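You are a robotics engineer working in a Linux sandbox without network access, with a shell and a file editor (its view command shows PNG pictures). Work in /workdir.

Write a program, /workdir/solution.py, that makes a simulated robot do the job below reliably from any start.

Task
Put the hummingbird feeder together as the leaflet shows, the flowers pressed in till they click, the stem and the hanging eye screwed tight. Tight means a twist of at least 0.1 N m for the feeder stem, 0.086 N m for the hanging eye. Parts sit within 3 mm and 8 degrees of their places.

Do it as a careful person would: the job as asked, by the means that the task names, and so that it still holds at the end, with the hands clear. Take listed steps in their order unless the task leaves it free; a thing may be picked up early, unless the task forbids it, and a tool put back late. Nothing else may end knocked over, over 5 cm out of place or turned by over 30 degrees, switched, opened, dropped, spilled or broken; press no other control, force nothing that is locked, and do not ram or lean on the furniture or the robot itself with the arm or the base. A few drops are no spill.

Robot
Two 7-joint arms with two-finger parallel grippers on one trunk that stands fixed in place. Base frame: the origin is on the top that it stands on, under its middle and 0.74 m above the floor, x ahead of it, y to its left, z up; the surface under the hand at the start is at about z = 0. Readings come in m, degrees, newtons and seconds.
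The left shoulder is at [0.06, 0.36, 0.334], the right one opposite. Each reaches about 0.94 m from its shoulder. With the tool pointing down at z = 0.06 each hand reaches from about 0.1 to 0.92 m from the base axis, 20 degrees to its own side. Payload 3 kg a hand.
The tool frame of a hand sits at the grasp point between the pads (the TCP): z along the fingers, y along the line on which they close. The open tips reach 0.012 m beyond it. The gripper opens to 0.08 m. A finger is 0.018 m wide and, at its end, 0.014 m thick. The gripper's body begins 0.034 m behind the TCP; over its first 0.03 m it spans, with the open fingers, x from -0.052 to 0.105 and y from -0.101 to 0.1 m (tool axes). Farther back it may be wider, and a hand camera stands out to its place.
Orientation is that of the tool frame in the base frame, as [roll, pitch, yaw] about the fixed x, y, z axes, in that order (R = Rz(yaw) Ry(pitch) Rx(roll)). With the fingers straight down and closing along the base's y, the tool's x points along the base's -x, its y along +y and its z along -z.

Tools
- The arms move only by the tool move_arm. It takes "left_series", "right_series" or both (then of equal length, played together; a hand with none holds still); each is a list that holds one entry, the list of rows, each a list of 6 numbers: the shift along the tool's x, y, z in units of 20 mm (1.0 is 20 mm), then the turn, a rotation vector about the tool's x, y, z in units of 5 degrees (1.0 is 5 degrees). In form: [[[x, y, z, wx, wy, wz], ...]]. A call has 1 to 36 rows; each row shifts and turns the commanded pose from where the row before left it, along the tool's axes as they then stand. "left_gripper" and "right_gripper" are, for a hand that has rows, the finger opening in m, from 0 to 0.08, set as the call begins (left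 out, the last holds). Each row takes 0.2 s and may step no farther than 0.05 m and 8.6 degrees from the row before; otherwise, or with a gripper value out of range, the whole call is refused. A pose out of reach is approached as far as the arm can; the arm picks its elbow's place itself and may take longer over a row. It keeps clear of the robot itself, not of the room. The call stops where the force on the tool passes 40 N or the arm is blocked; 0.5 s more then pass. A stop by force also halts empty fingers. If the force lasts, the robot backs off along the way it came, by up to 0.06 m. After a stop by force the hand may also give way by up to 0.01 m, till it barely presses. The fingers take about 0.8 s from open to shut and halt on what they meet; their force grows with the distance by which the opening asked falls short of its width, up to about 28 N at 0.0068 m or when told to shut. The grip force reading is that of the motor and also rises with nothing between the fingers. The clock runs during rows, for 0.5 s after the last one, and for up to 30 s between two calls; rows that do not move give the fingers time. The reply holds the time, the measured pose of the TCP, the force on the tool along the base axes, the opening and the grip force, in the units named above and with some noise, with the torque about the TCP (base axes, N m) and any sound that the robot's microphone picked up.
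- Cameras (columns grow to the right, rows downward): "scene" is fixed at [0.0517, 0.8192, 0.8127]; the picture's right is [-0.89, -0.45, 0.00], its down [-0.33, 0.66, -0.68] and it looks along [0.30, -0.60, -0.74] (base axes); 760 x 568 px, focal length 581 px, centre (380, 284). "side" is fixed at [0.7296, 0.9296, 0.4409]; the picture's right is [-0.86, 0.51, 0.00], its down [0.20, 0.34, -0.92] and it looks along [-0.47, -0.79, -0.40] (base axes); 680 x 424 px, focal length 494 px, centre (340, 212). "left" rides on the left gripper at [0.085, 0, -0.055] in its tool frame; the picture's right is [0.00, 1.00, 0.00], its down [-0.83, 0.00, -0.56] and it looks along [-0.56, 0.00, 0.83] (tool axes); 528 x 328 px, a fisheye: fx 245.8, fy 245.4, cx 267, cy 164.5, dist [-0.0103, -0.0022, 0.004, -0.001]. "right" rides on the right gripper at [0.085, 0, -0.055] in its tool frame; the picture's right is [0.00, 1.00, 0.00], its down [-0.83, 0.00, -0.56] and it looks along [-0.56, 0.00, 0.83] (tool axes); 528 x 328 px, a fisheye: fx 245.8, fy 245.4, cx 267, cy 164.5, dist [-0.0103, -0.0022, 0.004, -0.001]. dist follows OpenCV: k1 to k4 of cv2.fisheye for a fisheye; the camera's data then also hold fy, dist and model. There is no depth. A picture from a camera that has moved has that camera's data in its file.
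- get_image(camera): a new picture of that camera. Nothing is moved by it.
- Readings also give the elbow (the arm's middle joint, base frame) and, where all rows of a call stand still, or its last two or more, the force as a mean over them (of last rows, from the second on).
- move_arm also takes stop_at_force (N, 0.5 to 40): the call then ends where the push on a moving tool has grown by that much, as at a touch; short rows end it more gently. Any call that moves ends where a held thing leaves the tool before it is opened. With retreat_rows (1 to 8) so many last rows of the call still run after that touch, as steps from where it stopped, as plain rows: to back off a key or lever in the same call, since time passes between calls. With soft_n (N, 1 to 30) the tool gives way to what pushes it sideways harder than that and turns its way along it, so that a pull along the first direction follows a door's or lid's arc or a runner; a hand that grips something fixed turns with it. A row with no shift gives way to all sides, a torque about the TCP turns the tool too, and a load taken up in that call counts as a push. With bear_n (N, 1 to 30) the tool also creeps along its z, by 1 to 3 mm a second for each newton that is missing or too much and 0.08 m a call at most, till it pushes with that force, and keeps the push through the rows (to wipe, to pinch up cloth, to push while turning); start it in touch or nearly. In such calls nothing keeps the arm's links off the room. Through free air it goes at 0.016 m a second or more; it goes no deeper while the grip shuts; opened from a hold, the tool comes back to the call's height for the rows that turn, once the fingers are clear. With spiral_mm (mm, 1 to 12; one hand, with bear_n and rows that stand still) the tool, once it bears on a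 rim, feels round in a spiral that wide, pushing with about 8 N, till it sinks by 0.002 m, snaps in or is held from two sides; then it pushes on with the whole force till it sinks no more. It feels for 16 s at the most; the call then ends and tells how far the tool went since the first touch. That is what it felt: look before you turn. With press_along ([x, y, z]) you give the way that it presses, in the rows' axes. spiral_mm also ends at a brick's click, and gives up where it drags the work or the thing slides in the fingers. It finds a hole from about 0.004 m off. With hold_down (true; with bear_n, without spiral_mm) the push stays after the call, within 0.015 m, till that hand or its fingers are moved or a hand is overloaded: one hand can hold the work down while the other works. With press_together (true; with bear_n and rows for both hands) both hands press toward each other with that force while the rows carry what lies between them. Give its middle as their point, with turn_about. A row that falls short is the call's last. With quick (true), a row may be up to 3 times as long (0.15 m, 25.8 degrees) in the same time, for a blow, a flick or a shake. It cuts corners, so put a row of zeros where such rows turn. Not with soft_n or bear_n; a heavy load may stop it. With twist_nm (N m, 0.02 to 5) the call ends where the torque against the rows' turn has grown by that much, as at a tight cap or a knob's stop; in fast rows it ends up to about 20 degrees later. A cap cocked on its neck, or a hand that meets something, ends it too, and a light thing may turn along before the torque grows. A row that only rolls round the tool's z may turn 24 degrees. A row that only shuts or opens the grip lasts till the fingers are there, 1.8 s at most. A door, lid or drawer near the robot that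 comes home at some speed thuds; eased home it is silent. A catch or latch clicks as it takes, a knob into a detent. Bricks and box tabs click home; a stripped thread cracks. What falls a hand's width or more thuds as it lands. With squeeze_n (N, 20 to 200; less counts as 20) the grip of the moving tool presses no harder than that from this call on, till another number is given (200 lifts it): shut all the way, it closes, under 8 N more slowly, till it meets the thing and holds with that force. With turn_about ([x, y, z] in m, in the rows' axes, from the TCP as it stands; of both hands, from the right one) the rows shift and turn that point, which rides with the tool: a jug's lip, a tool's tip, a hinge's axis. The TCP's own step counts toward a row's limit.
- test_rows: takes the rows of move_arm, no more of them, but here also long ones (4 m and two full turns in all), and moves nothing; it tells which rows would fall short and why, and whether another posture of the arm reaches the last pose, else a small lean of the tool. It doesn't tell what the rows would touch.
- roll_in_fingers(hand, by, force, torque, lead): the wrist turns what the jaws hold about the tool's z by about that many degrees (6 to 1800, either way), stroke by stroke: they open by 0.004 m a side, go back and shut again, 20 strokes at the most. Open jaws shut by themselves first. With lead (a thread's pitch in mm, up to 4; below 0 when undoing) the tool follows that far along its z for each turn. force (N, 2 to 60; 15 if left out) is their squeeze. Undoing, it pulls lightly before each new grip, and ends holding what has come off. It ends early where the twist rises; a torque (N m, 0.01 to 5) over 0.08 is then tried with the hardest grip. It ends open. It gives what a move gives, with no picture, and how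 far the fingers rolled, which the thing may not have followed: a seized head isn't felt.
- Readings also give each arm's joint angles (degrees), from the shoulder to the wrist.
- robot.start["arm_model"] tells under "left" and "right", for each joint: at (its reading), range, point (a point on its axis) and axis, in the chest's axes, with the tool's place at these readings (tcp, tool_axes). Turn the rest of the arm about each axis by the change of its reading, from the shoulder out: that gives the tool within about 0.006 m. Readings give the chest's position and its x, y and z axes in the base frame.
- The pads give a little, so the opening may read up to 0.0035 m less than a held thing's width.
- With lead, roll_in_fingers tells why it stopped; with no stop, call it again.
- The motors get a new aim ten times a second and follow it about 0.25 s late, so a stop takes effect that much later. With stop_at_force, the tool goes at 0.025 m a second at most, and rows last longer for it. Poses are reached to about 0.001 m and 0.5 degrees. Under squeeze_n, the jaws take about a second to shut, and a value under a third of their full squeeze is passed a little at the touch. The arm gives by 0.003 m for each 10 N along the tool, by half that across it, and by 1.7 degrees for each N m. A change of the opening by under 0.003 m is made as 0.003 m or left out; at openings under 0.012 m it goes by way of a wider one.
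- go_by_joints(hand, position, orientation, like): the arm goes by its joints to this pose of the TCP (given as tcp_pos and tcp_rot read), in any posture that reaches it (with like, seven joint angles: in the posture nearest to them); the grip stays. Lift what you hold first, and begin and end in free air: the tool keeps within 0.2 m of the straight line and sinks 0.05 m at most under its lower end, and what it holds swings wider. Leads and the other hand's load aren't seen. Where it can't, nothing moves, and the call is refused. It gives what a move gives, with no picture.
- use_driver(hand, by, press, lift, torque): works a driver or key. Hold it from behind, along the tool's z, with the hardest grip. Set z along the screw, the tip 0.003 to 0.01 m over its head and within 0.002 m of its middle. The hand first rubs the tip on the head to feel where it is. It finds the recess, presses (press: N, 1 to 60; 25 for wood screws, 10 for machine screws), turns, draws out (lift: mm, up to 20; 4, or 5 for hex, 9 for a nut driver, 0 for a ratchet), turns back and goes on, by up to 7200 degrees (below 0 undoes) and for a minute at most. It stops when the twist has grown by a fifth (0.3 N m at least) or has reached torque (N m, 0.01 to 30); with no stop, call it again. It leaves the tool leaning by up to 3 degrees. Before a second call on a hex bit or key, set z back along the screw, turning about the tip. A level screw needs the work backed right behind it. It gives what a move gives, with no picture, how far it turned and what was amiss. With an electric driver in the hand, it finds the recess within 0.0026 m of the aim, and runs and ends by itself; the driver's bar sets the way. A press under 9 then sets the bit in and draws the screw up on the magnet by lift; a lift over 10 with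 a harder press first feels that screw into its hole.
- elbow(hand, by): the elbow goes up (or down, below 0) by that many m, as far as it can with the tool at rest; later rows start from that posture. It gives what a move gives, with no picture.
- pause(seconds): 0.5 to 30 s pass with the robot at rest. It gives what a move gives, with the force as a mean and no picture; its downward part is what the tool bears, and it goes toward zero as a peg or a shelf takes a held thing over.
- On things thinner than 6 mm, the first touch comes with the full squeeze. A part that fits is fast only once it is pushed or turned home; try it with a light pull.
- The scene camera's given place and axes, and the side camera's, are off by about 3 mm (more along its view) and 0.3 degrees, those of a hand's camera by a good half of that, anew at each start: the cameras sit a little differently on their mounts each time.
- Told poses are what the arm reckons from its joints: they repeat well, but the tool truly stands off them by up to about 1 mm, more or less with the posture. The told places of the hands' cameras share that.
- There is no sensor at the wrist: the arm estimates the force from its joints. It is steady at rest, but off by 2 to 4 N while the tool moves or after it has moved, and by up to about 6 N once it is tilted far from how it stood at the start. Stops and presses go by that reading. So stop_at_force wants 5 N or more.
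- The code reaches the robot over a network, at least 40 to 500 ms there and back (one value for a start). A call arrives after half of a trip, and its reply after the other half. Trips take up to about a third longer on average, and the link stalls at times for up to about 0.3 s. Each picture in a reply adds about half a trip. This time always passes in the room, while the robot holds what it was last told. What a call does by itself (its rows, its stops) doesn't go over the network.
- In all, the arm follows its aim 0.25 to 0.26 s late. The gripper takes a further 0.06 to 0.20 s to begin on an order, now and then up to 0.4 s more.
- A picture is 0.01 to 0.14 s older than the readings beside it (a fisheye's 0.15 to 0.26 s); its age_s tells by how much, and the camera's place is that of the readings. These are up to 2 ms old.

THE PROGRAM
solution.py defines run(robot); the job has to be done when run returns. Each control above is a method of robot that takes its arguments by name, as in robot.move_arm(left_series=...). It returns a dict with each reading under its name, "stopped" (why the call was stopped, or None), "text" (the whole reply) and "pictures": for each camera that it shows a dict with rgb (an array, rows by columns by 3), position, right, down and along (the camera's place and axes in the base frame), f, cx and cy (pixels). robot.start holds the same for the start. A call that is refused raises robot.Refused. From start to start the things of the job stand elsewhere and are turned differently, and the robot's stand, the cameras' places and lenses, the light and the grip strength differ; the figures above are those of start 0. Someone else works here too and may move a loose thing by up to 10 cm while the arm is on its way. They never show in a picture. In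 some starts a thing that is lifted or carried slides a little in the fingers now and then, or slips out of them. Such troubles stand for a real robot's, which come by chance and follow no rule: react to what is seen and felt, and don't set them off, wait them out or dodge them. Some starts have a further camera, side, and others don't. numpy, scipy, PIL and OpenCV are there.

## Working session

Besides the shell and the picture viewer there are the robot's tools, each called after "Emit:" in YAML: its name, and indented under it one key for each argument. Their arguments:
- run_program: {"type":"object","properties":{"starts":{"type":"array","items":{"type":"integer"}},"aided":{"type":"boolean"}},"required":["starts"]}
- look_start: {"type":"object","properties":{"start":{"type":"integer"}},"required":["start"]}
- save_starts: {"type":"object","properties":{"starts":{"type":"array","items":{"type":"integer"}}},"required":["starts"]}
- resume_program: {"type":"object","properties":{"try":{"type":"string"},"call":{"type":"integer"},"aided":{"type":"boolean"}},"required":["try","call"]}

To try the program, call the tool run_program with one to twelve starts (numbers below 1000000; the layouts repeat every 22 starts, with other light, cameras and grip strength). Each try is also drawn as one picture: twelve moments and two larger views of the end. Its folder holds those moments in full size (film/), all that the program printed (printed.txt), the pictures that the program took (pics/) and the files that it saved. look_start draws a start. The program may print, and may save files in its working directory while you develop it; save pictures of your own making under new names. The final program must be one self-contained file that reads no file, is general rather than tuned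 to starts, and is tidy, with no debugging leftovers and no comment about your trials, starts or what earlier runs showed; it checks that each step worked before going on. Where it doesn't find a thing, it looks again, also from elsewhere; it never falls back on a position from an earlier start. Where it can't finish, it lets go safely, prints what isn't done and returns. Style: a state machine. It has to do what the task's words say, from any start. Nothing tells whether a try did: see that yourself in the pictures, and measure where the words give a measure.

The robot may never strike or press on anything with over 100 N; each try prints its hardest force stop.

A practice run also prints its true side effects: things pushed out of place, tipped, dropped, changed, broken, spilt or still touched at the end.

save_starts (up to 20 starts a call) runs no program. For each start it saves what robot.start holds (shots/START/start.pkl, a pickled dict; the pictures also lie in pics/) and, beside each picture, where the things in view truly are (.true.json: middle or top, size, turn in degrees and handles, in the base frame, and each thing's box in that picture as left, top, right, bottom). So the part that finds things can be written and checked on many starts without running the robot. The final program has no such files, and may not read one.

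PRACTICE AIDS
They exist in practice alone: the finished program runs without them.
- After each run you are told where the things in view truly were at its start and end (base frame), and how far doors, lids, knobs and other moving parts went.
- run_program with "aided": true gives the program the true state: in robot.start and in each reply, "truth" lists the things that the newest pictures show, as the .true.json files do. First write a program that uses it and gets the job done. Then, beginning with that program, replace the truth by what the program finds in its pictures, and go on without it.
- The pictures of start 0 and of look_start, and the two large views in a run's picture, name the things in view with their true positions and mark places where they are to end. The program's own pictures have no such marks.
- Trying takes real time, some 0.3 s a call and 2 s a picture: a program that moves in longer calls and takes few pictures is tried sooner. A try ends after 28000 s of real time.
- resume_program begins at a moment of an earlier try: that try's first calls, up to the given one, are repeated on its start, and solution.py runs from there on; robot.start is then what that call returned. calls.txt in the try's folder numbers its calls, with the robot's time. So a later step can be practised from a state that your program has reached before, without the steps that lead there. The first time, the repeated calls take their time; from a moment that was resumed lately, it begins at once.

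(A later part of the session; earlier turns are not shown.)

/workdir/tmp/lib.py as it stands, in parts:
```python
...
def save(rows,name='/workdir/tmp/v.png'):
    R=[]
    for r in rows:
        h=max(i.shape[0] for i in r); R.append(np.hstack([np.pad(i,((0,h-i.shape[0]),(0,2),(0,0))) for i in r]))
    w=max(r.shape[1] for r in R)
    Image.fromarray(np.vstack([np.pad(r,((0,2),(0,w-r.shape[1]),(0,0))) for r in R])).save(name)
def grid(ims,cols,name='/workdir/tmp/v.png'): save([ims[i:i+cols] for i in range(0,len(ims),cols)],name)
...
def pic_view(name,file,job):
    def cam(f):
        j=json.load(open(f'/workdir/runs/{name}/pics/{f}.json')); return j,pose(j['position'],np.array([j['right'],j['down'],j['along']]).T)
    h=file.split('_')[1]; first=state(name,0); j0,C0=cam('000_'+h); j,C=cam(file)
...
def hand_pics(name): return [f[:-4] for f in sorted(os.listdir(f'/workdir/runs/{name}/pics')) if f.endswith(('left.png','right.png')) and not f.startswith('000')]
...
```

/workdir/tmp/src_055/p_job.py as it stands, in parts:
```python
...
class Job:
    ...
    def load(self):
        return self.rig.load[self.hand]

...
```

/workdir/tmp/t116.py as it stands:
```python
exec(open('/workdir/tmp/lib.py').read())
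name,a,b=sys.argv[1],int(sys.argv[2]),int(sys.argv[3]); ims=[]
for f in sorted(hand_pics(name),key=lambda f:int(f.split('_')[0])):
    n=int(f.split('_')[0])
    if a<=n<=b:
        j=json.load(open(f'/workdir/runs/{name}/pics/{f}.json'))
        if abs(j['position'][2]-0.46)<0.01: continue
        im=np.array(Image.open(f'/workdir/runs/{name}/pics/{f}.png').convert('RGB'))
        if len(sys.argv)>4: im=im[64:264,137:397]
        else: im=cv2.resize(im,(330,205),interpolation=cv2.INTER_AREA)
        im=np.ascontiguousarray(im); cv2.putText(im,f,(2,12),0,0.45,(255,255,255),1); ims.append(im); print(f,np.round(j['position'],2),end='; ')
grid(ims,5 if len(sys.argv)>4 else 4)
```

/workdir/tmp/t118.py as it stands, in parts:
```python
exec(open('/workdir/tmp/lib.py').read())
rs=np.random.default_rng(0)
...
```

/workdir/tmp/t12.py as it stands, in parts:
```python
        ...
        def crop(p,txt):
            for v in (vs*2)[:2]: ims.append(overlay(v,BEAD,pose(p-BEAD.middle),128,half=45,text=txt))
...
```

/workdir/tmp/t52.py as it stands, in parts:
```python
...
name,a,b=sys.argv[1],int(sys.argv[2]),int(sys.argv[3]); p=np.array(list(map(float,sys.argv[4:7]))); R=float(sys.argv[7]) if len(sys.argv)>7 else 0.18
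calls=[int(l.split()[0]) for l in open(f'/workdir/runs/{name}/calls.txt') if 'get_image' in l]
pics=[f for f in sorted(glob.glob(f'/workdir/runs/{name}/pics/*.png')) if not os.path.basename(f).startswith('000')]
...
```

View /workdir/runs/055_start509/film.png

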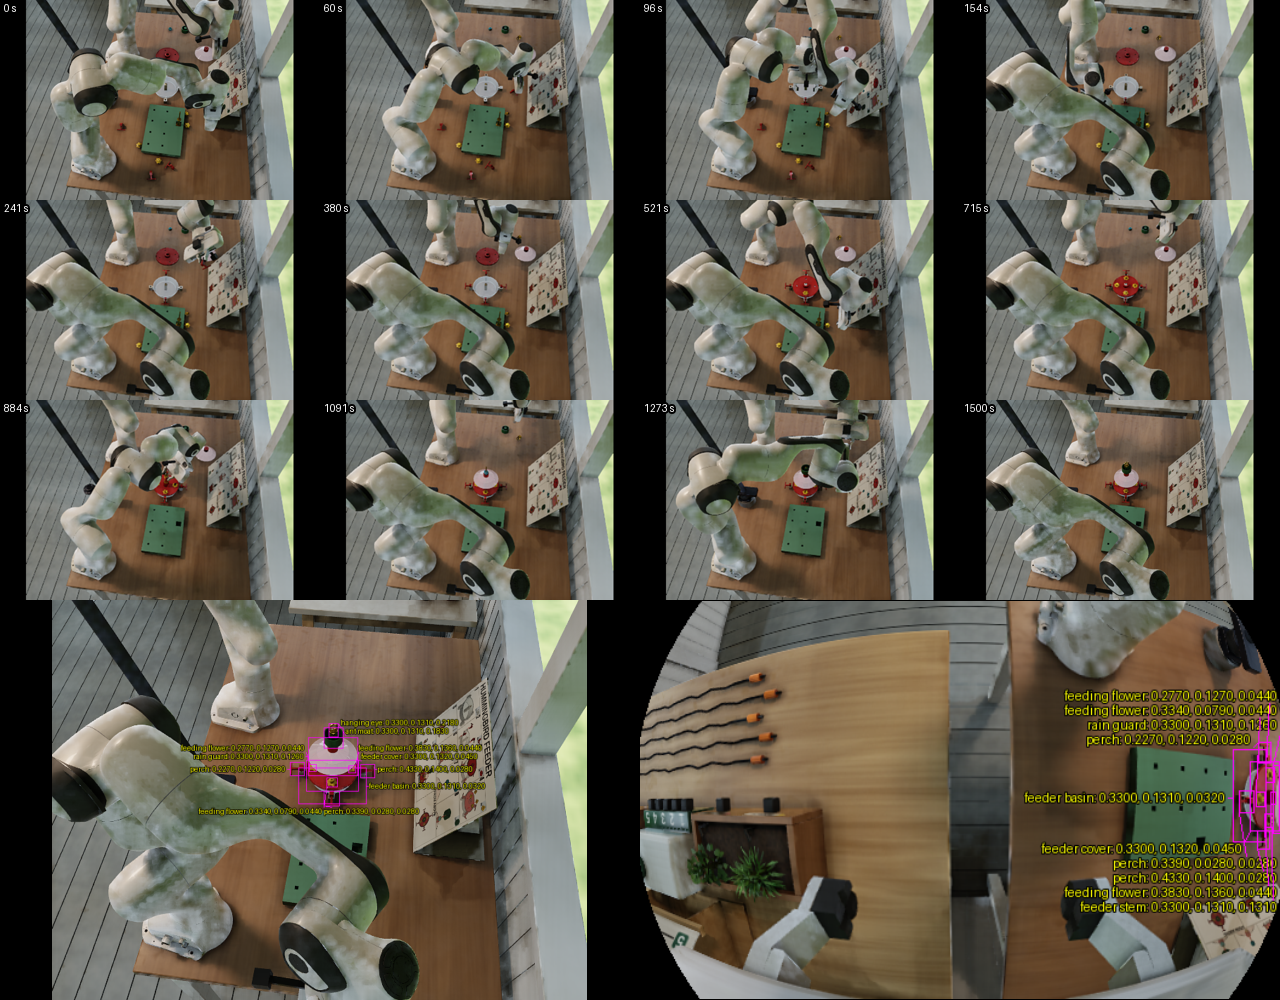

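```bash
cd /workdir && export OMP_NUM_THREADS=1 OPENBLAS_NUM_THREADS=1; python tmp/t116.py 055_start509 835 1018; cp tmp/v.png tmp/v509.png; echo; python tmp/t116.py 055_start500 465 500; cp tmp/v.png tmp/v500a.png; echo; python tmp/t116.py 055_start500 885 925; cp tmp/v.png tmp/v500b.png
```

```text
844_left [0.49 0.57 0.21]; 847_left [0.52 0.48 0.13]; 850_left [0.56 0.68 0.12]; 888_left [0.49 0.57 0.21]; 891_left [0.52 0.49 0.14]; 894_left [0.57 0.68 0.12]; 902_left [0.56 0.66 0.12]; 908_left [0.5  0.12 0.34]; 911_right [ 0.42 -0.07  0.44]; 912_left [0.5  0.12 0.34]; 920_right [ 0.42 -0.05  0.41]; 921_left [0.5  0.18 0.39]; 929_right [0.38 0.19 0.33]; 930_left [0.39 0.46 0.32]; 933_right [0.38 0.19 0.3 ]; 934_left [0.39 0.46 0.32]; 943_right [0.27 0.18 0.3 ]; 944_left [0.39 0.46 0.32]; 952_right [0.3  0.04 0.34]; 955_right [0.3  0.04 0.3 ]; 960_right [0.35 0.2  0.27]; 972_right [0.35 0.21 0.27]; 983_right [0.35 0.21 0.27]; 994_right [0.35 0.21 0.27]; 1005_right [0.35 0.21 0.27]; 1017_right [0.35 0.21 0.27]; 
471_right [0.32 0.11 0.18]; 472_left [ 0.57 -0.    0.12]; 478_right [ 0.44 -0.02  0.21]; 482_right [ 0.58 -0.06  0.12]; 
888_left [0.21 0.57 0.21]; 891_left [0.29 0.7  0.12]; 894_left [0.22 0.58 0.17]; 902_left [0.2  0.54 0.18]; 
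```

View /workdir/tmp/v509.png

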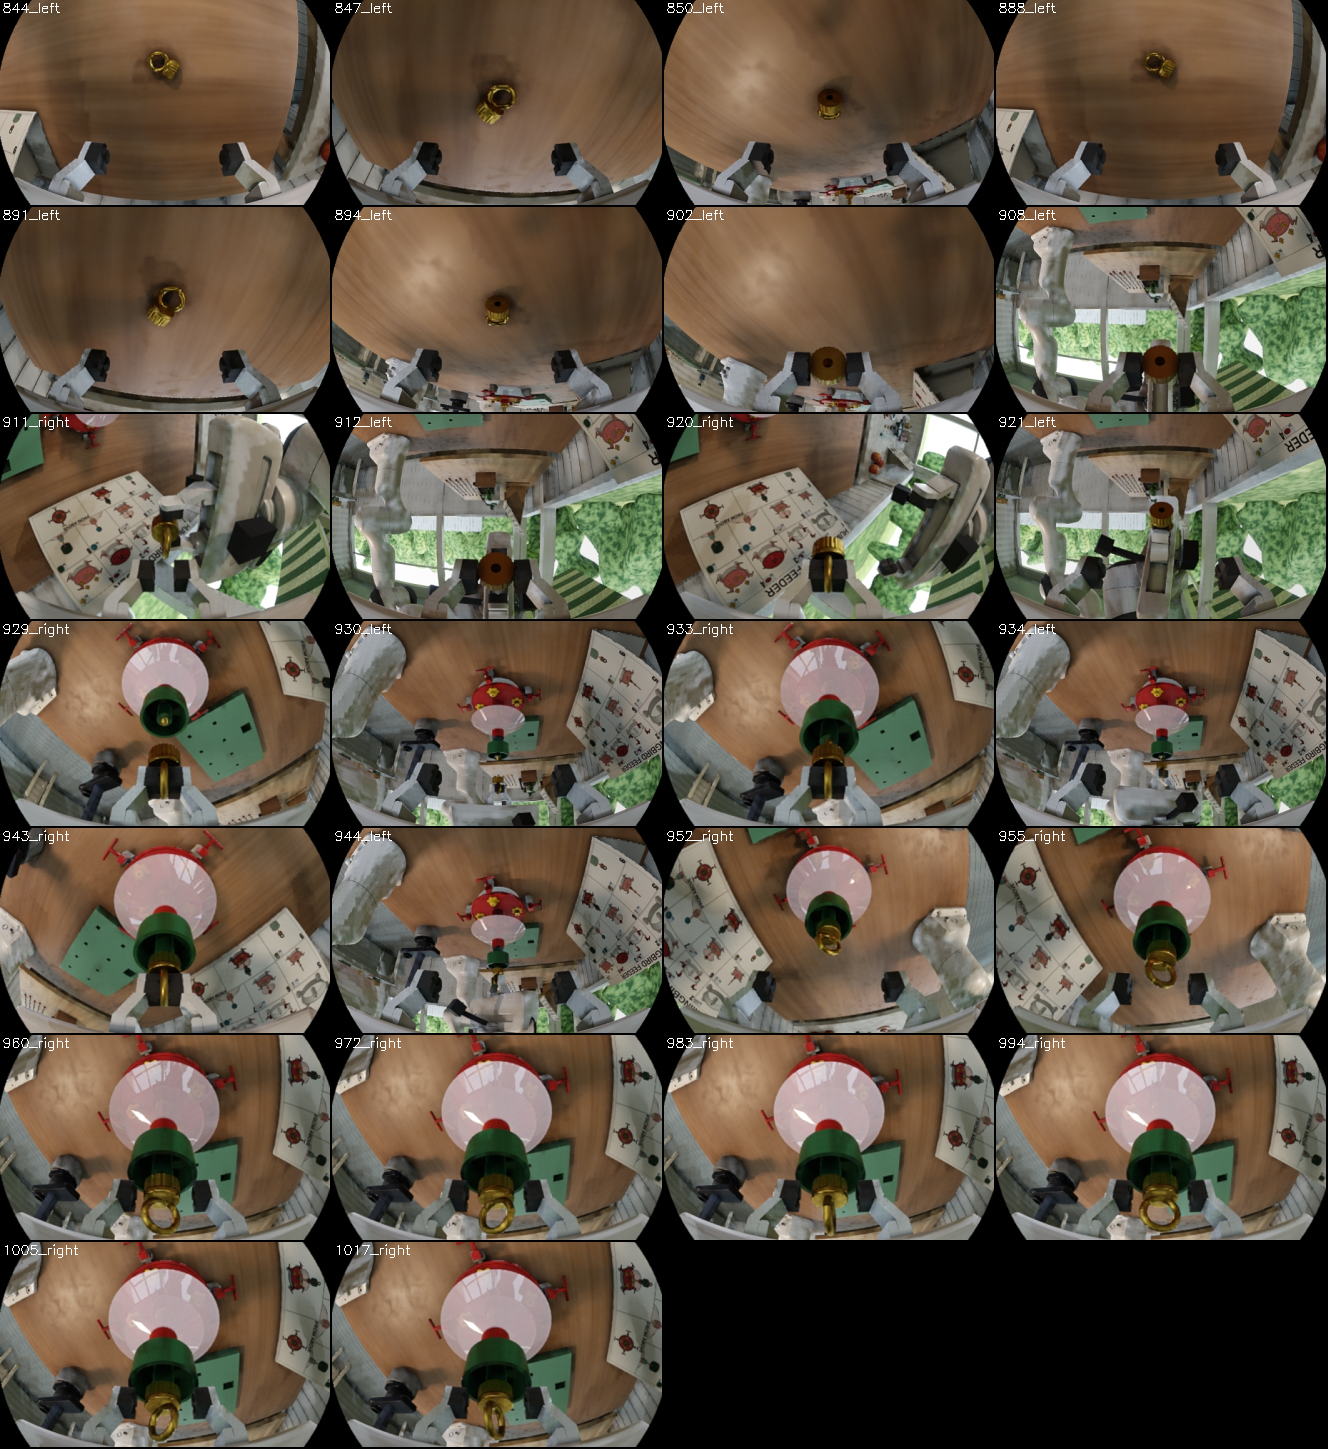

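```bash
cd /workdir && export OMP_NUM_THREADS=1 OPENBLAS_NUM_THREADS=1; python - <<'E'
from PIL import Image
im=Image.open('/workdir/runs/055_start509/pics/944_left.png').convert('RGB').crop((200,60,340,250)).resize((700,950),Image.LANCZOS).rotate(180)
im.save('/workdir/tmp/v.png')
E
python tmp/t116.py 055_start500 440 500 >/dev/null; cp tmp/v.png tmp/v500a.png
python - <<'E'
from PIL import Image
im=Image.open('/workdir/runs/055_start509/pics/944_left.png').convert('RGB').crop((200,60,340,250)).resize((560,760),Image.LANCZOS).rotate(180)
im.save('/workdir/tmp/v509z.png')
E
for s in "500 460 500" "500 885 912" "502 285 307" "503 300 335" "507 745 775" "510 455 480"; do set -- $s; echo "== $s"; sed -n "$2,$3p" runs/055_start$1/calls.txt | awk '{printf "%s:%s ", $1, $4}'; echo; done
```

```text
== 500 460 500
460:get_image 461:go_by_joints 462:pause 463:get_image 464:go_by_joints 465:go_by_joints 466:go_by_joints 467:go_by_joints 468:go_by_joints 469:pause 470:get_image 471:go_by_joints 472:pause 473:get_image 474:move_arm 475:move_arm 476:move_arm 477:move_arm 478:move_arm 479:move_arm 480:pause 481:get_image 482:go_by_joints 483:go_by_joints 484:go_by_joints 485:go_by_joints 486:go_by_joints 487:go_by_joints 488:move_arm 489:pause 490:get_image 491:get_image 492:move_arm 493:pause 494:get_image 495:get_image 496:move_arm 497:move_arm 498:move_arm 499:move_arm 500:move_arm 
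== 500 885 912
885:pause 886:get_image 887:go_by_joints 888:go_by_joints 889:go_by_joints 890:move_arm 891:pause 892:get_image 893:get_image 894:move_arm 895:pause 896:get_image 897:get_image 898:move_arm 899:move_arm 900:move_arm 901:move_arm 902:move_arm 903:pause 904:get_image 905:get_image 906:go_by_joints 907:go_by_joints 908:pause 909:get_image 910:go_by_joints 911:pause 912:get_image 
== 502 285 307
285:pause 286:get_image 287:go_by_joints 288:pause 289:get_image 290:go_by_joints 291:pause 292:get_image 293:go_by_joints 294:pause 295:get_image 296:move_arm 297:move_arm 298:move_arm 299:move_arm 300:move_arm 301:move_arm 302:pause 303:get_image 304:go_by_joints 305:go_by_joints 306:go_by_joints 307:move_arm 
== 503 300 335
300:get_image 301:go_by_joints 302:go_by_joints 303:pause 304:get_image 305:go_by_joints 306:pause 307:get_image 308:go_by_joints 309:pause 310:get_image 311:go_by_joints 312:pause 313:get_image 314:go_by_joints 315:pause 316:get_image 317:go_by_joints 318:pause 319:get_image 320:move_arm 321:move_arm 322:move_arm 323:move_arm 324:move_arm 325:move_arm 326:pause 327:get_image 328:go_by_joints 329:go_by_joints 330:move_arm 331:pause 332:get_image 333:get_image 334:move_arm 335:pause 
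== 507 745 775
745:pause 746:get_image 747:move_arm 748:move_arm 749:move_arm 750:move_arm 751:move_arm 752:move_arm 753:pause 754:get_image 755:go_by_joints 756:go_by_joints 757:go_by_joints 758:go_by_joints 759:move_arm 760:pause 761:get_image 762:get_image 763:move_arm 764:pause 765:get_image 766:get_image 767:move_arm 768:move_arm 769:move_arm 770:move_arm 771:move_arm 772:pause 773:get_image 774:get_image 775:go_by_joints 
== 510 455 480
455:go_by_joints 456:go_by_joints 457:go_by_joints 458:pause 459:get_image 460:go_by_joints 461:pause 462:get_image 463:move_arm 464:move_arm 465:move_arm 466:move_arm 467:move_arm 468:move_arm 469:pause 470:get_image 471:go_by_joints 472:go_by_joints 473:go_by_joints 474:go_by_joints 475:go_by_joints 476:go_by_joints 477:move_arm 478:pause 479:get_image 480:get_image 
```

View /workdir/tmp/v509z.png

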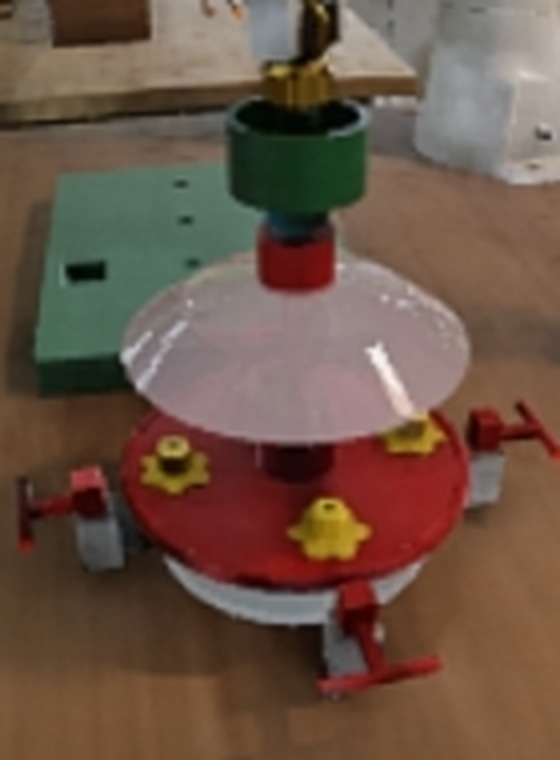

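```bash
cd /workdir && export OMP_NUM_THREADS=1 OPENBLAS_NUM_THREADS=1; cat > tmp/t120.py <<'E'
exec(open('/workdir/tmp/lib.py').read())
ims=[]
for s,n0 in [(500,490),(500,910),(502,305),(503,333),(507,773),(510,478)]:
    name=f'055_start{s}'
    fs=sorted(hand_pics(name),key=lambda f:int(f.split('_')[0]))
    def low(f):
        j=json.load(open(f'/workdir/runs/{name}/pics/{f}.json')); return abs(j['position'][2]-0.46)>=0.01, j
    before=[f for f in fs if int(f.split('_')[0])<n0 and low(f)[0]][-3:]
    after=[f for f in fs if int(f.split('_')[0])>n0 and low(f)[0]][:2]
    print(s,[(f,np.round(low(f)[1]['position'],2).tolist()) for f in before+after])
    for f in before+after:
        im=np.array(Image.open(f'/workdir/runs/{name}/pics/{f}.png').convert('RGB'))
        im=np.ascontiguousarray(cv2.resize(im,(330,205),interpolation=cv2.INTER_AREA)); cv2.putText(im,f'{s} {f}',(2,12),0,0.45,(255,255,255),1); ims.append(im)
grid(ims,5)
E
python tmp/t120.py
```

```text
500 [('472_left', [0.57, -0.0, 0.12]), ('478_right', [0.44, -0.02, 0.21]), ('482_right', [0.58, -0.06, 0.12]), ('513_right', [0.2, -0.09, 0.21]), ('521_left', [0.12, -0.05, 0.14])]
500 [('891_left', [0.29, 0.7, 0.12]), ('894_left', [0.22, 0.58, 0.17]), ('902_left', [0.2, 0.54, 0.18]), ('934_left', [0.22, 0.58, 0.21]), ('937_left', [0.3, 0.71, 0.12])]
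502 [('286_right', [0.2, 0.05, 0.26]), ('289_right', [0.28, -0.04, 0.18]), ('293_right', [0.2, 0.0, 0.16]), ('329_right', [0.12, 0.09, 0.26]), ('332_right', [0.24, 0.0, 0.18])]
503 [('312_right', [0.42, -0.38, 0.15]), ('320_left', [0.44, 0.03, 0.15]), ('321_right', [0.42, -0.38, 0.15]), ('356_right', [0.26, 0.34, 0.26]), ('359_right', [0.38, 0.18, 0.15])]
507 [('753_left', [0.44, 0.39, 0.3]), ('756_left', [0.4, 0.51, 0.21]), ('759_left', [0.5, 0.42, 0.19]), ('797_left', [0.44, 0.39, 0.3]), ('800_left', [0.48, 0.29, 0.21])]
510 [('460_left', [0.4, 0.58, 0.14]), ('466_left', [0.18, -0.19, 0.21]), ('469_left', [0.17, -0.06, 0.12]), ('501_right', [0.19, -0.15, 0.21]), ('509_left', [0.32, -0.09, 0.12])]
```

View /workdir/tmp/v.png

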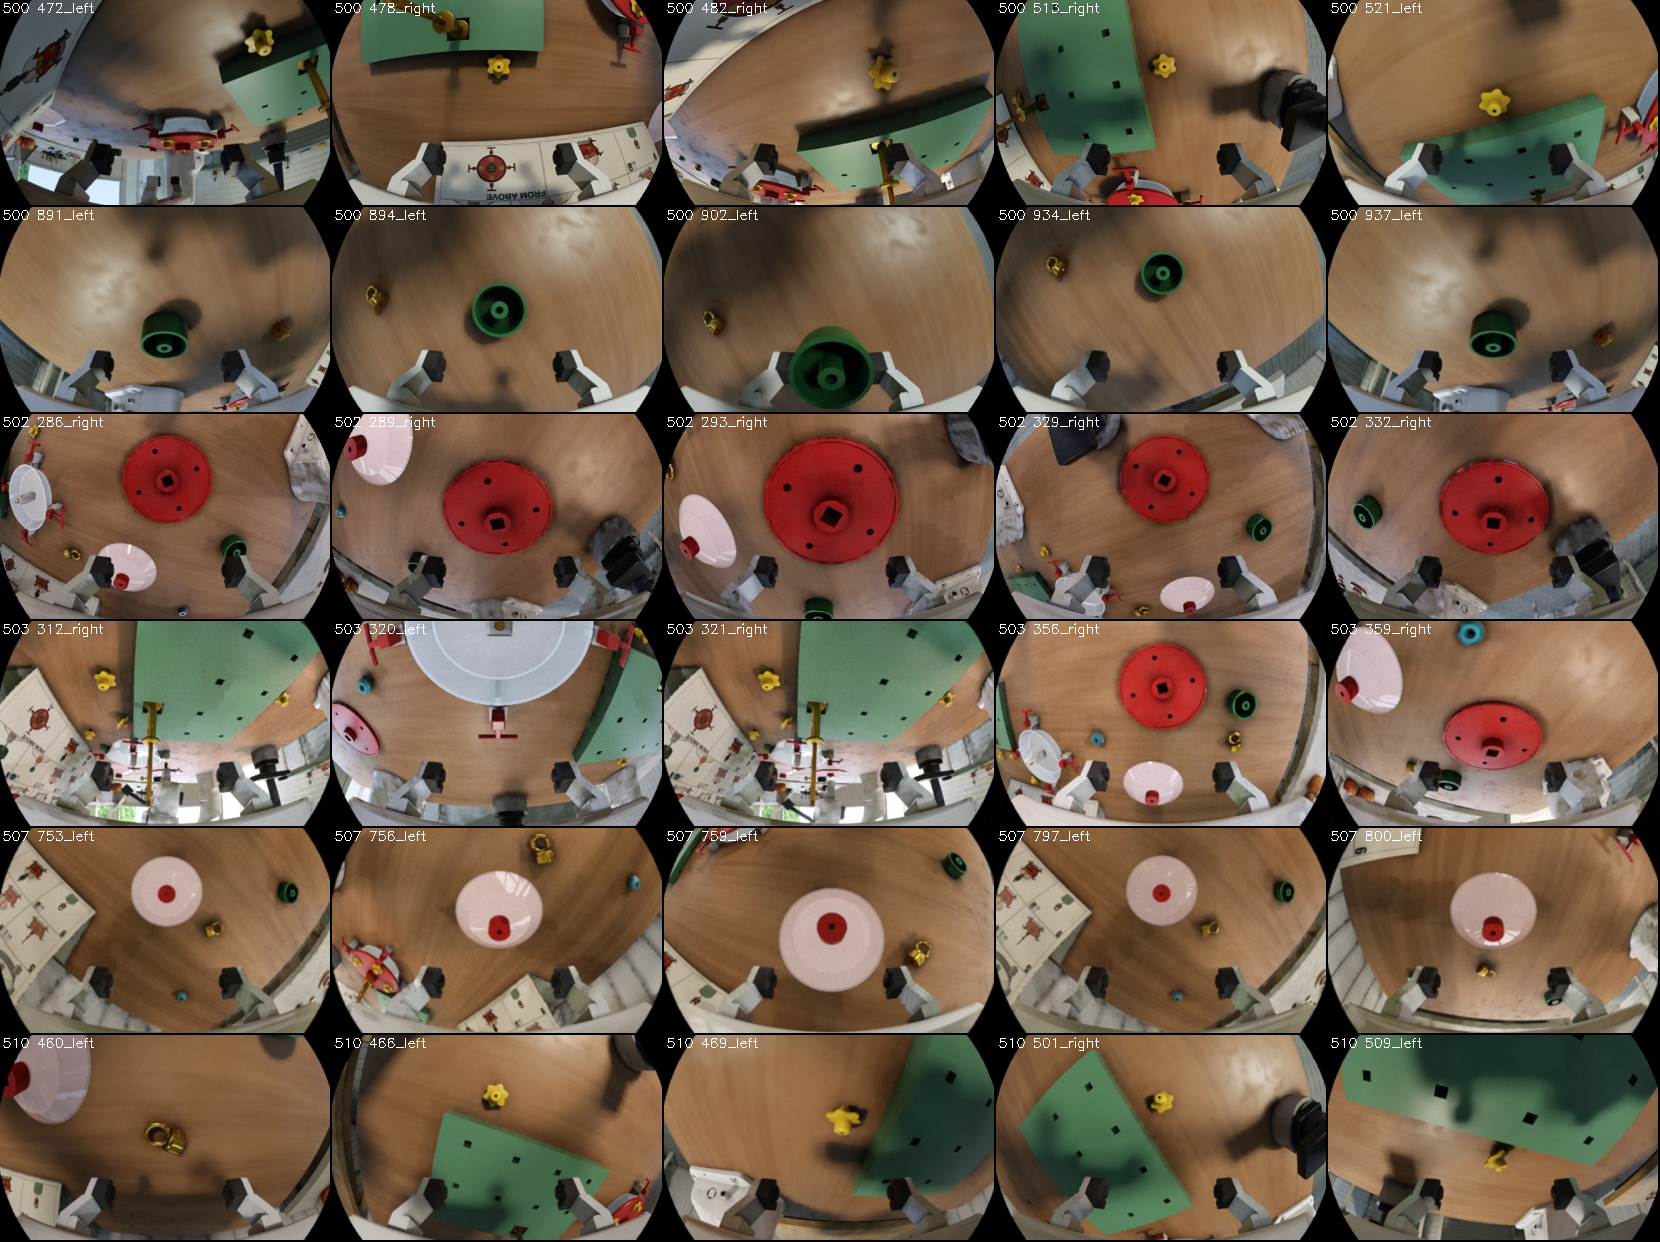

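```bash
cd /workdir && export OMP_NUM_THREADS=1 OPENBLAS_NUM_THREADS=1; cat > tmp/t121.py <<'E'
exec(open('/workdir/tmp/lib.py').read())
for s,a,b in [(500,482,490),(500,902,910),(502,293,305),(503,321,333),(507,759,773),(509,850,864),(510,469,478)]:
    name=f'055_start{s}'
    fs=sorted(hand_pics(name),key=lambda f:int(f.split('_')[0]))
    fs=[int(f.split('_')[0]) for f in fs if int(f.split('_')[0])>0]
    calls=[l.split() for l in open(f'/workdir/runs/{name}/calls.txt')]
    gi=[i for i,c in enumerate(calls) if c[-1]=='get_image']
    i,j=gi[fs.index(a)],gi[fs.index(b)]
    print(s,len(fs),len(gi),' '.join(f'{c[-1]}@{c[1]}' for c in calls[i:j+1]))
E
python tmp/t121.py; sed -n 536,709p src/p_job.py
```

```text
500 242 242 get_image@700.5 move_arm@703.6 move_arm@704.5 move_arm@707.1 move_arm@708.0 go_by_joints@711.4 go_by_joints@713.4 pause@714.6 get_image@714.9
500 242 242 get_image@1338.7 go_by_joints@1340.5 move_arm@1341.4 move_arm@1342.5 move_arm@1345.0 move_arm@1347.0 go_by_joints@1348.6 pause@1349.9 get_image@1350.1
502 232 232 get_image@370.9 move_arm@372.1 move_arm@373.9 move_arm@375.3 move_arm@376.1 move_arm@377.1 move_arm@379.5 move_arm@381.4 go_by_joints@383.8 go_by_joints@386.0 go_by_joints@388.0 pause@389.1 get_image@389.2
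503 227 227 get_image@432.9 go_by_joints@436.5 go_by_joints@441.4 pause@442.6 get_image@442.8 move_arm@443.8 move_arm@444.7 move_arm@447.2 move_arm@448.1 go_by_joints@450.9 pause@452.1 get_image@452.3
507 231 231 get_image@1107.5 move_arm@1108.8 move_arm@1110.8 move_arm@1112.5 move_arm@1113.5 move_arm@1114.4 move_arm@1115.7 go_by_joints@1118.1 move_arm@1119.0 move_arm@1120.2 move_arm@1122.8 move_arm@1124.3 go_by_joints@1126.9 pause@1128.2 get_image@1128.4
509 227 227 get_image@1167.6 move_arm@1168.9 move_arm@1170.8 move_arm@1172.8 move_arm@1173.7 move_arm@1175.1 move_arm@1176.3 go_by_joints@1182.6 move_arm@1183.5 move_arm@1185.1 move_arm@1187.6 move_arm@1189.1 go_by_joints@1192.0 pause@1193.2 get_image@1193.4
510 222 222 get_image@639.1 move_arm@641.3 move_arm@642.2 move_arm@644.7 move_arm@645.6 go_by_joints@646.9 go_by_joints@649.5 go_by_joints@652.6 pause@653.8 get_image@654.0
    def let_go(self, opening):
        arms, hand = self.arms, self.hand
        arms.grip(hand, opening)
        arms.line(hand, arms.aim[hand] @ shift(z=-WITHDRAW))
        arms.line(hand, moved(arms.aim[hand], UP * 0.02), opening=WIDE_OPEN)

    def check(self):
        """Looks whether the part sits in its place; if that is in doubt, it is inspected."""
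        fit = Fit(self.thing.part.shape, self.thing.T, (3, 3, 3, 5, 5, 5))
        under = self.fit_with_base(fit, self.both_views())
        if under.supports.max() > 0.4:
            self.world.move_feeder(under.T @ inv(under.guess), fit.T[:3, 3])
        self.thing.T = fit.T
        return State.CHOOSE if fit.supports.max() > 0.45 and self.accept() else State.INSPECT

    def accept(self):
        """Counts the thing as seated if it is; tells whether."""
        if self.thing.part is not self.step.part or not self.world.seat(self.thing, self.step):
            return False
        self.note_progress()
        return True

    def note_progress(self):
        self.effort = self.clearings = 0
        self.poor_views, self.rig.layings = [], []

    def come_to_thread(self, candidates):
        """Puts the open fingers round the part that stands on its thread."""
        rig, thing = self.rig, self.thing
        plan = plan_turning(rig, thing, candidates)
        if plan is None:
            raise Setback(f"there is no room to turn the {thing.part.name}")
        hand = self.hand = plan.hand
        rig.park(OTHER[hand])
        rig.travel(hand, plan.reach)
        for back in (0.03, 0.0):
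            self.centre_fingers(plan, back)
        return plan

    def centre_fingers(self, plan, back=0.0):
        """Looks where the feeder stands now, and brings the fingers to their grip at the spin that
        the hand has, or that far short of it."""
        arms, hand, thing = self.arms, self.hand, self.thing
        self.world.follow_feeder([self.rig.look(hand)])
        arms.aim[hand] = arms.tool(hand)
        T = moved(thing.T @ plan.grip.T, UP * PITCH * max(thing.to_turn, 0) / 360)
        T = wound(T, thing.T[:3, 3], heading(T[:, 1]) - heading(arms.aim[hand][:, 1]))
        if not arms.line(hand, T @ shift(z=-back), opening=plan.opening, stop_at_force=10):
            raise Setback(f"the fingers met something at the {thing.part.name}")

    def shut_on_thread(self, plan):
        self.arms.shut(self.hand, THREAD_SQUEEZE)
        if not -4 * MM < self.arms.opening(self.hand) - plan.grip.width < 3 * MM:
            raise Setback(f"the fingers missed the {self.thing.part.name}")

    def screw(self):
        """Runs the part down its thread, stroke by stroke."""
        arms, thing = self.arms, self.thing
        plan = self.come_to_thread(self.step.thread.running)
        hand = plan.hand
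        while thing.to_turn > 0:
            lacking = thing.to_turn + 10 - arms.wrist_room(hand, 1)
            if lacking > 0:
                arms.wind(hand, thing.T[:3, 3], -min(lacking, arms.wrist_room(hand, -1)), step=20)
                self.centre_fingers(plan)
            self.shut_on_thread(plan)
            turned = self.stroke(thing.T[:3, 3], min(thing.to_turn + 1, arms.wrist_room(hand, 1)),
                                 FIRM_PUSH)
            thing.to_turn -= turned
            arms.grip(hand, plan.opening)
            if thing.to_turn > 0 and turned < 20:
                raise Setback(f"the hand has no room to turn the {thing.part.name}")
        self.let_go(plan.opening)
        return State.TIGHTEN

    def tighten(self):
        """At the end of its thread the part takes the feeder along under a light push. It is then
        turned under a firm push till the pads slip, and the feeder is set back as it faced."""
        arms, world, thing = self.arms, self.world, self.thing
        plan = self.come_to_thread(self.step.thread.firm)
        hand, axis = plan.hand, thing.T[:3, 3]
        self.shut_on_thread(plan)
        arms.line(hand, moved(arms.aim[hand], -UP * LIGHT_PUSH))
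        for _ in range(2):
            arms.wind(hand, axis, 24, PITCH, step=4)
            if world.follow_feeder([self.rig.look(hand)]) > 3:
                break
        else:
            thing.to_turn = 120.0
            arms.relax(hand)
            self.let_go(plan.opening)
            return State.SCREW
        self.stroke(thing.T[:3, 3], 22, FIRM_PUSH - LIGHT_PUSH, step=3)
        world.follow_feeder([self.rig.look(hand)])
        strayed, axis = min(wrap(self.facing - heading(world.basin[:, 0])), 60), thing.T[:3, 3]
        if strayed > 8:
            arms.line(hand, moved(arms.aim[hand], UP * PULL / 2))
            world.move_feeder(wound(np.eye(4), axis, arms.wind(hand, axis, -strayed, step=4)), axis)
            arms.line(hand, moved(arms.aim[hand], -UP * PULL / 2))
        self.let_go(plan.opening)
        return State.CHECK_SCREW

    def check_screw(self):
        """Looks from the side whether the tight part has come down to its seat."""
        world, thing = self.world, self.thing
        world.follow_feeder([self.rig.look(self.hand)])
        view = self.look_at(thing, LOW_VIEWS, self.poor_views[-4:])
        fits = [Fit(thing.part.shape, thing.T @ turn(2, a), (1.5, 1.5, 3, 1, 1, 20))
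                for a in range(0, max(thing.part.period, 1), 30)]
        fit, under = max(((fit, self.fit_with_base(fit, [view])) for fit in fits),
                         key=lambda pair: pair[0].merit())
        proud = (inv(under.T @ self.step.places[0]) @ fit.T)[2, 3]
        if fit.support < 0.3 or proud > 2.2 * MM:
            self.poor_views.append(view)
            thing.to_turn = 120.0
            raise Setback(f"the {thing.part.name} is not seen to be down on its seat")
        thing.fast = True
        self.note_progress()
        return State.CHOOSE

    def review(self):
        """After each step, looks whether the perches, which nothing holds down, are still there."""
        self.steps_at_review = self.world.steps_left()
        nearer = "left" if self.world.basin[1, 3] > 0 else "right"
        lost = self.world.lost_perches(self.look_over_feeder(nearer))
        return State.SURVEY if lost else State.CHOOSE

    def recover(self):
        """Draws both hands back from whatever they are at, to look at everything anew. With a part
        in hand, every other try goes without that."""
        rig, arms = self.rig, self.arms
        if self.thing:
            self.troubles.append(self.thing.centre)
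        for hand in sorted(HANDS, key=lambda hand: rig.load[hand] is not None):
            load, T = rig.load[hand], arms.tool(hand)
            if load:
                load.setbacks += 1
                rise = 0.03 * (T[2, 3] < 0.3)
                if self.seating:
                    rig.failed_poses.append((hand, self.seat_pose(0)))
                    rise = max(rise, self.step.depth + HOVER - self.height())
                arms.line(hand, moved(T, UP * rise))
            elif not rig.is_parked(hand):
                arms.relax(hand)
                arms.grip(hand, arms.opening(hand) + 8 * MM)
                arms.line(hand, T @ shift(z=-WITHDRAW), stop_at_force=15)
                arms.grip(hand, WIDE_OPEN)
        self.seating = self.world.stuck = None
        at_once = any(load and load.setbacks % 2 for load in rig.load.values())
        return State.CHOOSE if at_once else State.SURVEY

    def finish(self):
        """Tells what is not done, lays down what is still held, and takes the hands clear."""
        for step in self.world.steps_left():
            print(f"Not done: {len(step.places) - self.world.count(step.part)} x {step.part.name}")
        if self.world.steps_left():
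            print(f"The last setback: {self.setback}")
        self.effort = PATIENCE
        if any(self.rig.load.values()):
            with suppress(Setback):
                self.put_down()
        if any(self.rig.load.values()):
            T = self.arms.tool(self.hand)
            self.arms.line(self.hand, moved(T, -UP * T[2, 3]), stop_at_force=8)
            self.rig.load[self.hand] = None
            self.let_go(self.arms.opening(self.hand) + 9 * MM)
        for hand in HANDS:
            with suppress(Setback):
                self.rig.park(hand)
        return State.DONE


def run(robot):
    Job(robot).run()
```

```bash
cd /workdir && for s in 499 500 501 502 503 504 505 507 508 509 510 511; do echo -n "$s:$(ls -d runs/*_start$s | wc -l) "; done; echo; cmp solution.py tmp/final_055.py && echo "solution.py = the file that ran"; grep -nE "^(import|from) " solution.py; grep -n "print(" solution.py; grep -niE "truth|pickle|open\(|np\.load|imread|trial|debug|todo|earlier run|practice" solution.py; grep -nE "#" solution.py | grep -v -- "-----" | head -40; sed -n 1,22p solution.py
```

```text
499:1 500:1 501:1 502:1 503:1 504:1 505:1 507:1 508:1 509:1 510:1 511:1 
solution.py = the file that ran
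2:import copy
3:import re
4:from contextlib import suppress
5:from enum import Enum, auto
6:from functools import lru_cache
7:from itertools import product
9:import cv2
10:import numpy as np
11:from scipy import ndimage
12:from scipy.linalg import block_diag
13:from scipy.spatial import ConvexHull
14:from scipy.spatial.transform import Rotation
3212:            print(f"Not done: {len(step.places) - self.world.count(step.part)} x {step.part.name}")
3214:            print(f"The last setback: {self.setback}")
31:# Poses (4 x 4 matrices; metres and degrees)
134:# Arm kinematics (joint angles as they are read, in degrees; the left arm mirrors the right)
239:# Shapes: unions of convex solids, given in mm
460:# Pictures, colour cues and the fit of a shape to its contours
689:# The fingers in their own camera: they tell where that camera sits on its mount
729:# The room: what stands where, and how much space the robot has
744:# Balls (x, y, z, radius in mm) that cover each link of the right arm, in the link's frame.
775:# The robot itself keeps these balls of a hand this far from the axes of its shoulders.
779:# What a hand holds meets the arm this far from those axes, although there is nothing to be seen.
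895:# Postures and ways
1080:# The parts of the kit and the ways to hold them
1235:# Finding things in the pictures
1549:# What is known about the table
1851:# The robot's controls, in poses
1960:# The arms in the room: safe moves and looks
2108:# Choosing grips, seats and meeting places
2526:# The job
"""Assembles the hummingbird feeder of the leaflet with two arms and their hand cameras."""
import copy
import re
from contextlib import suppress
from enum import Enum, auto
from functools import lru_cache
from itertools import product

import cv2
import numpy as np
from scipy import ndimage
from scipy.linalg import block_diag
from scipy.spatial import ConvexHull
from scipy.spatial.transform import Rotation

HANDS = ("left", "right")
OTHER = {"left": "right", "right": "left"}
UP = np.array([0.0, 0.0, 1.0])
MM = 0.001


class Setback(Exception):
```

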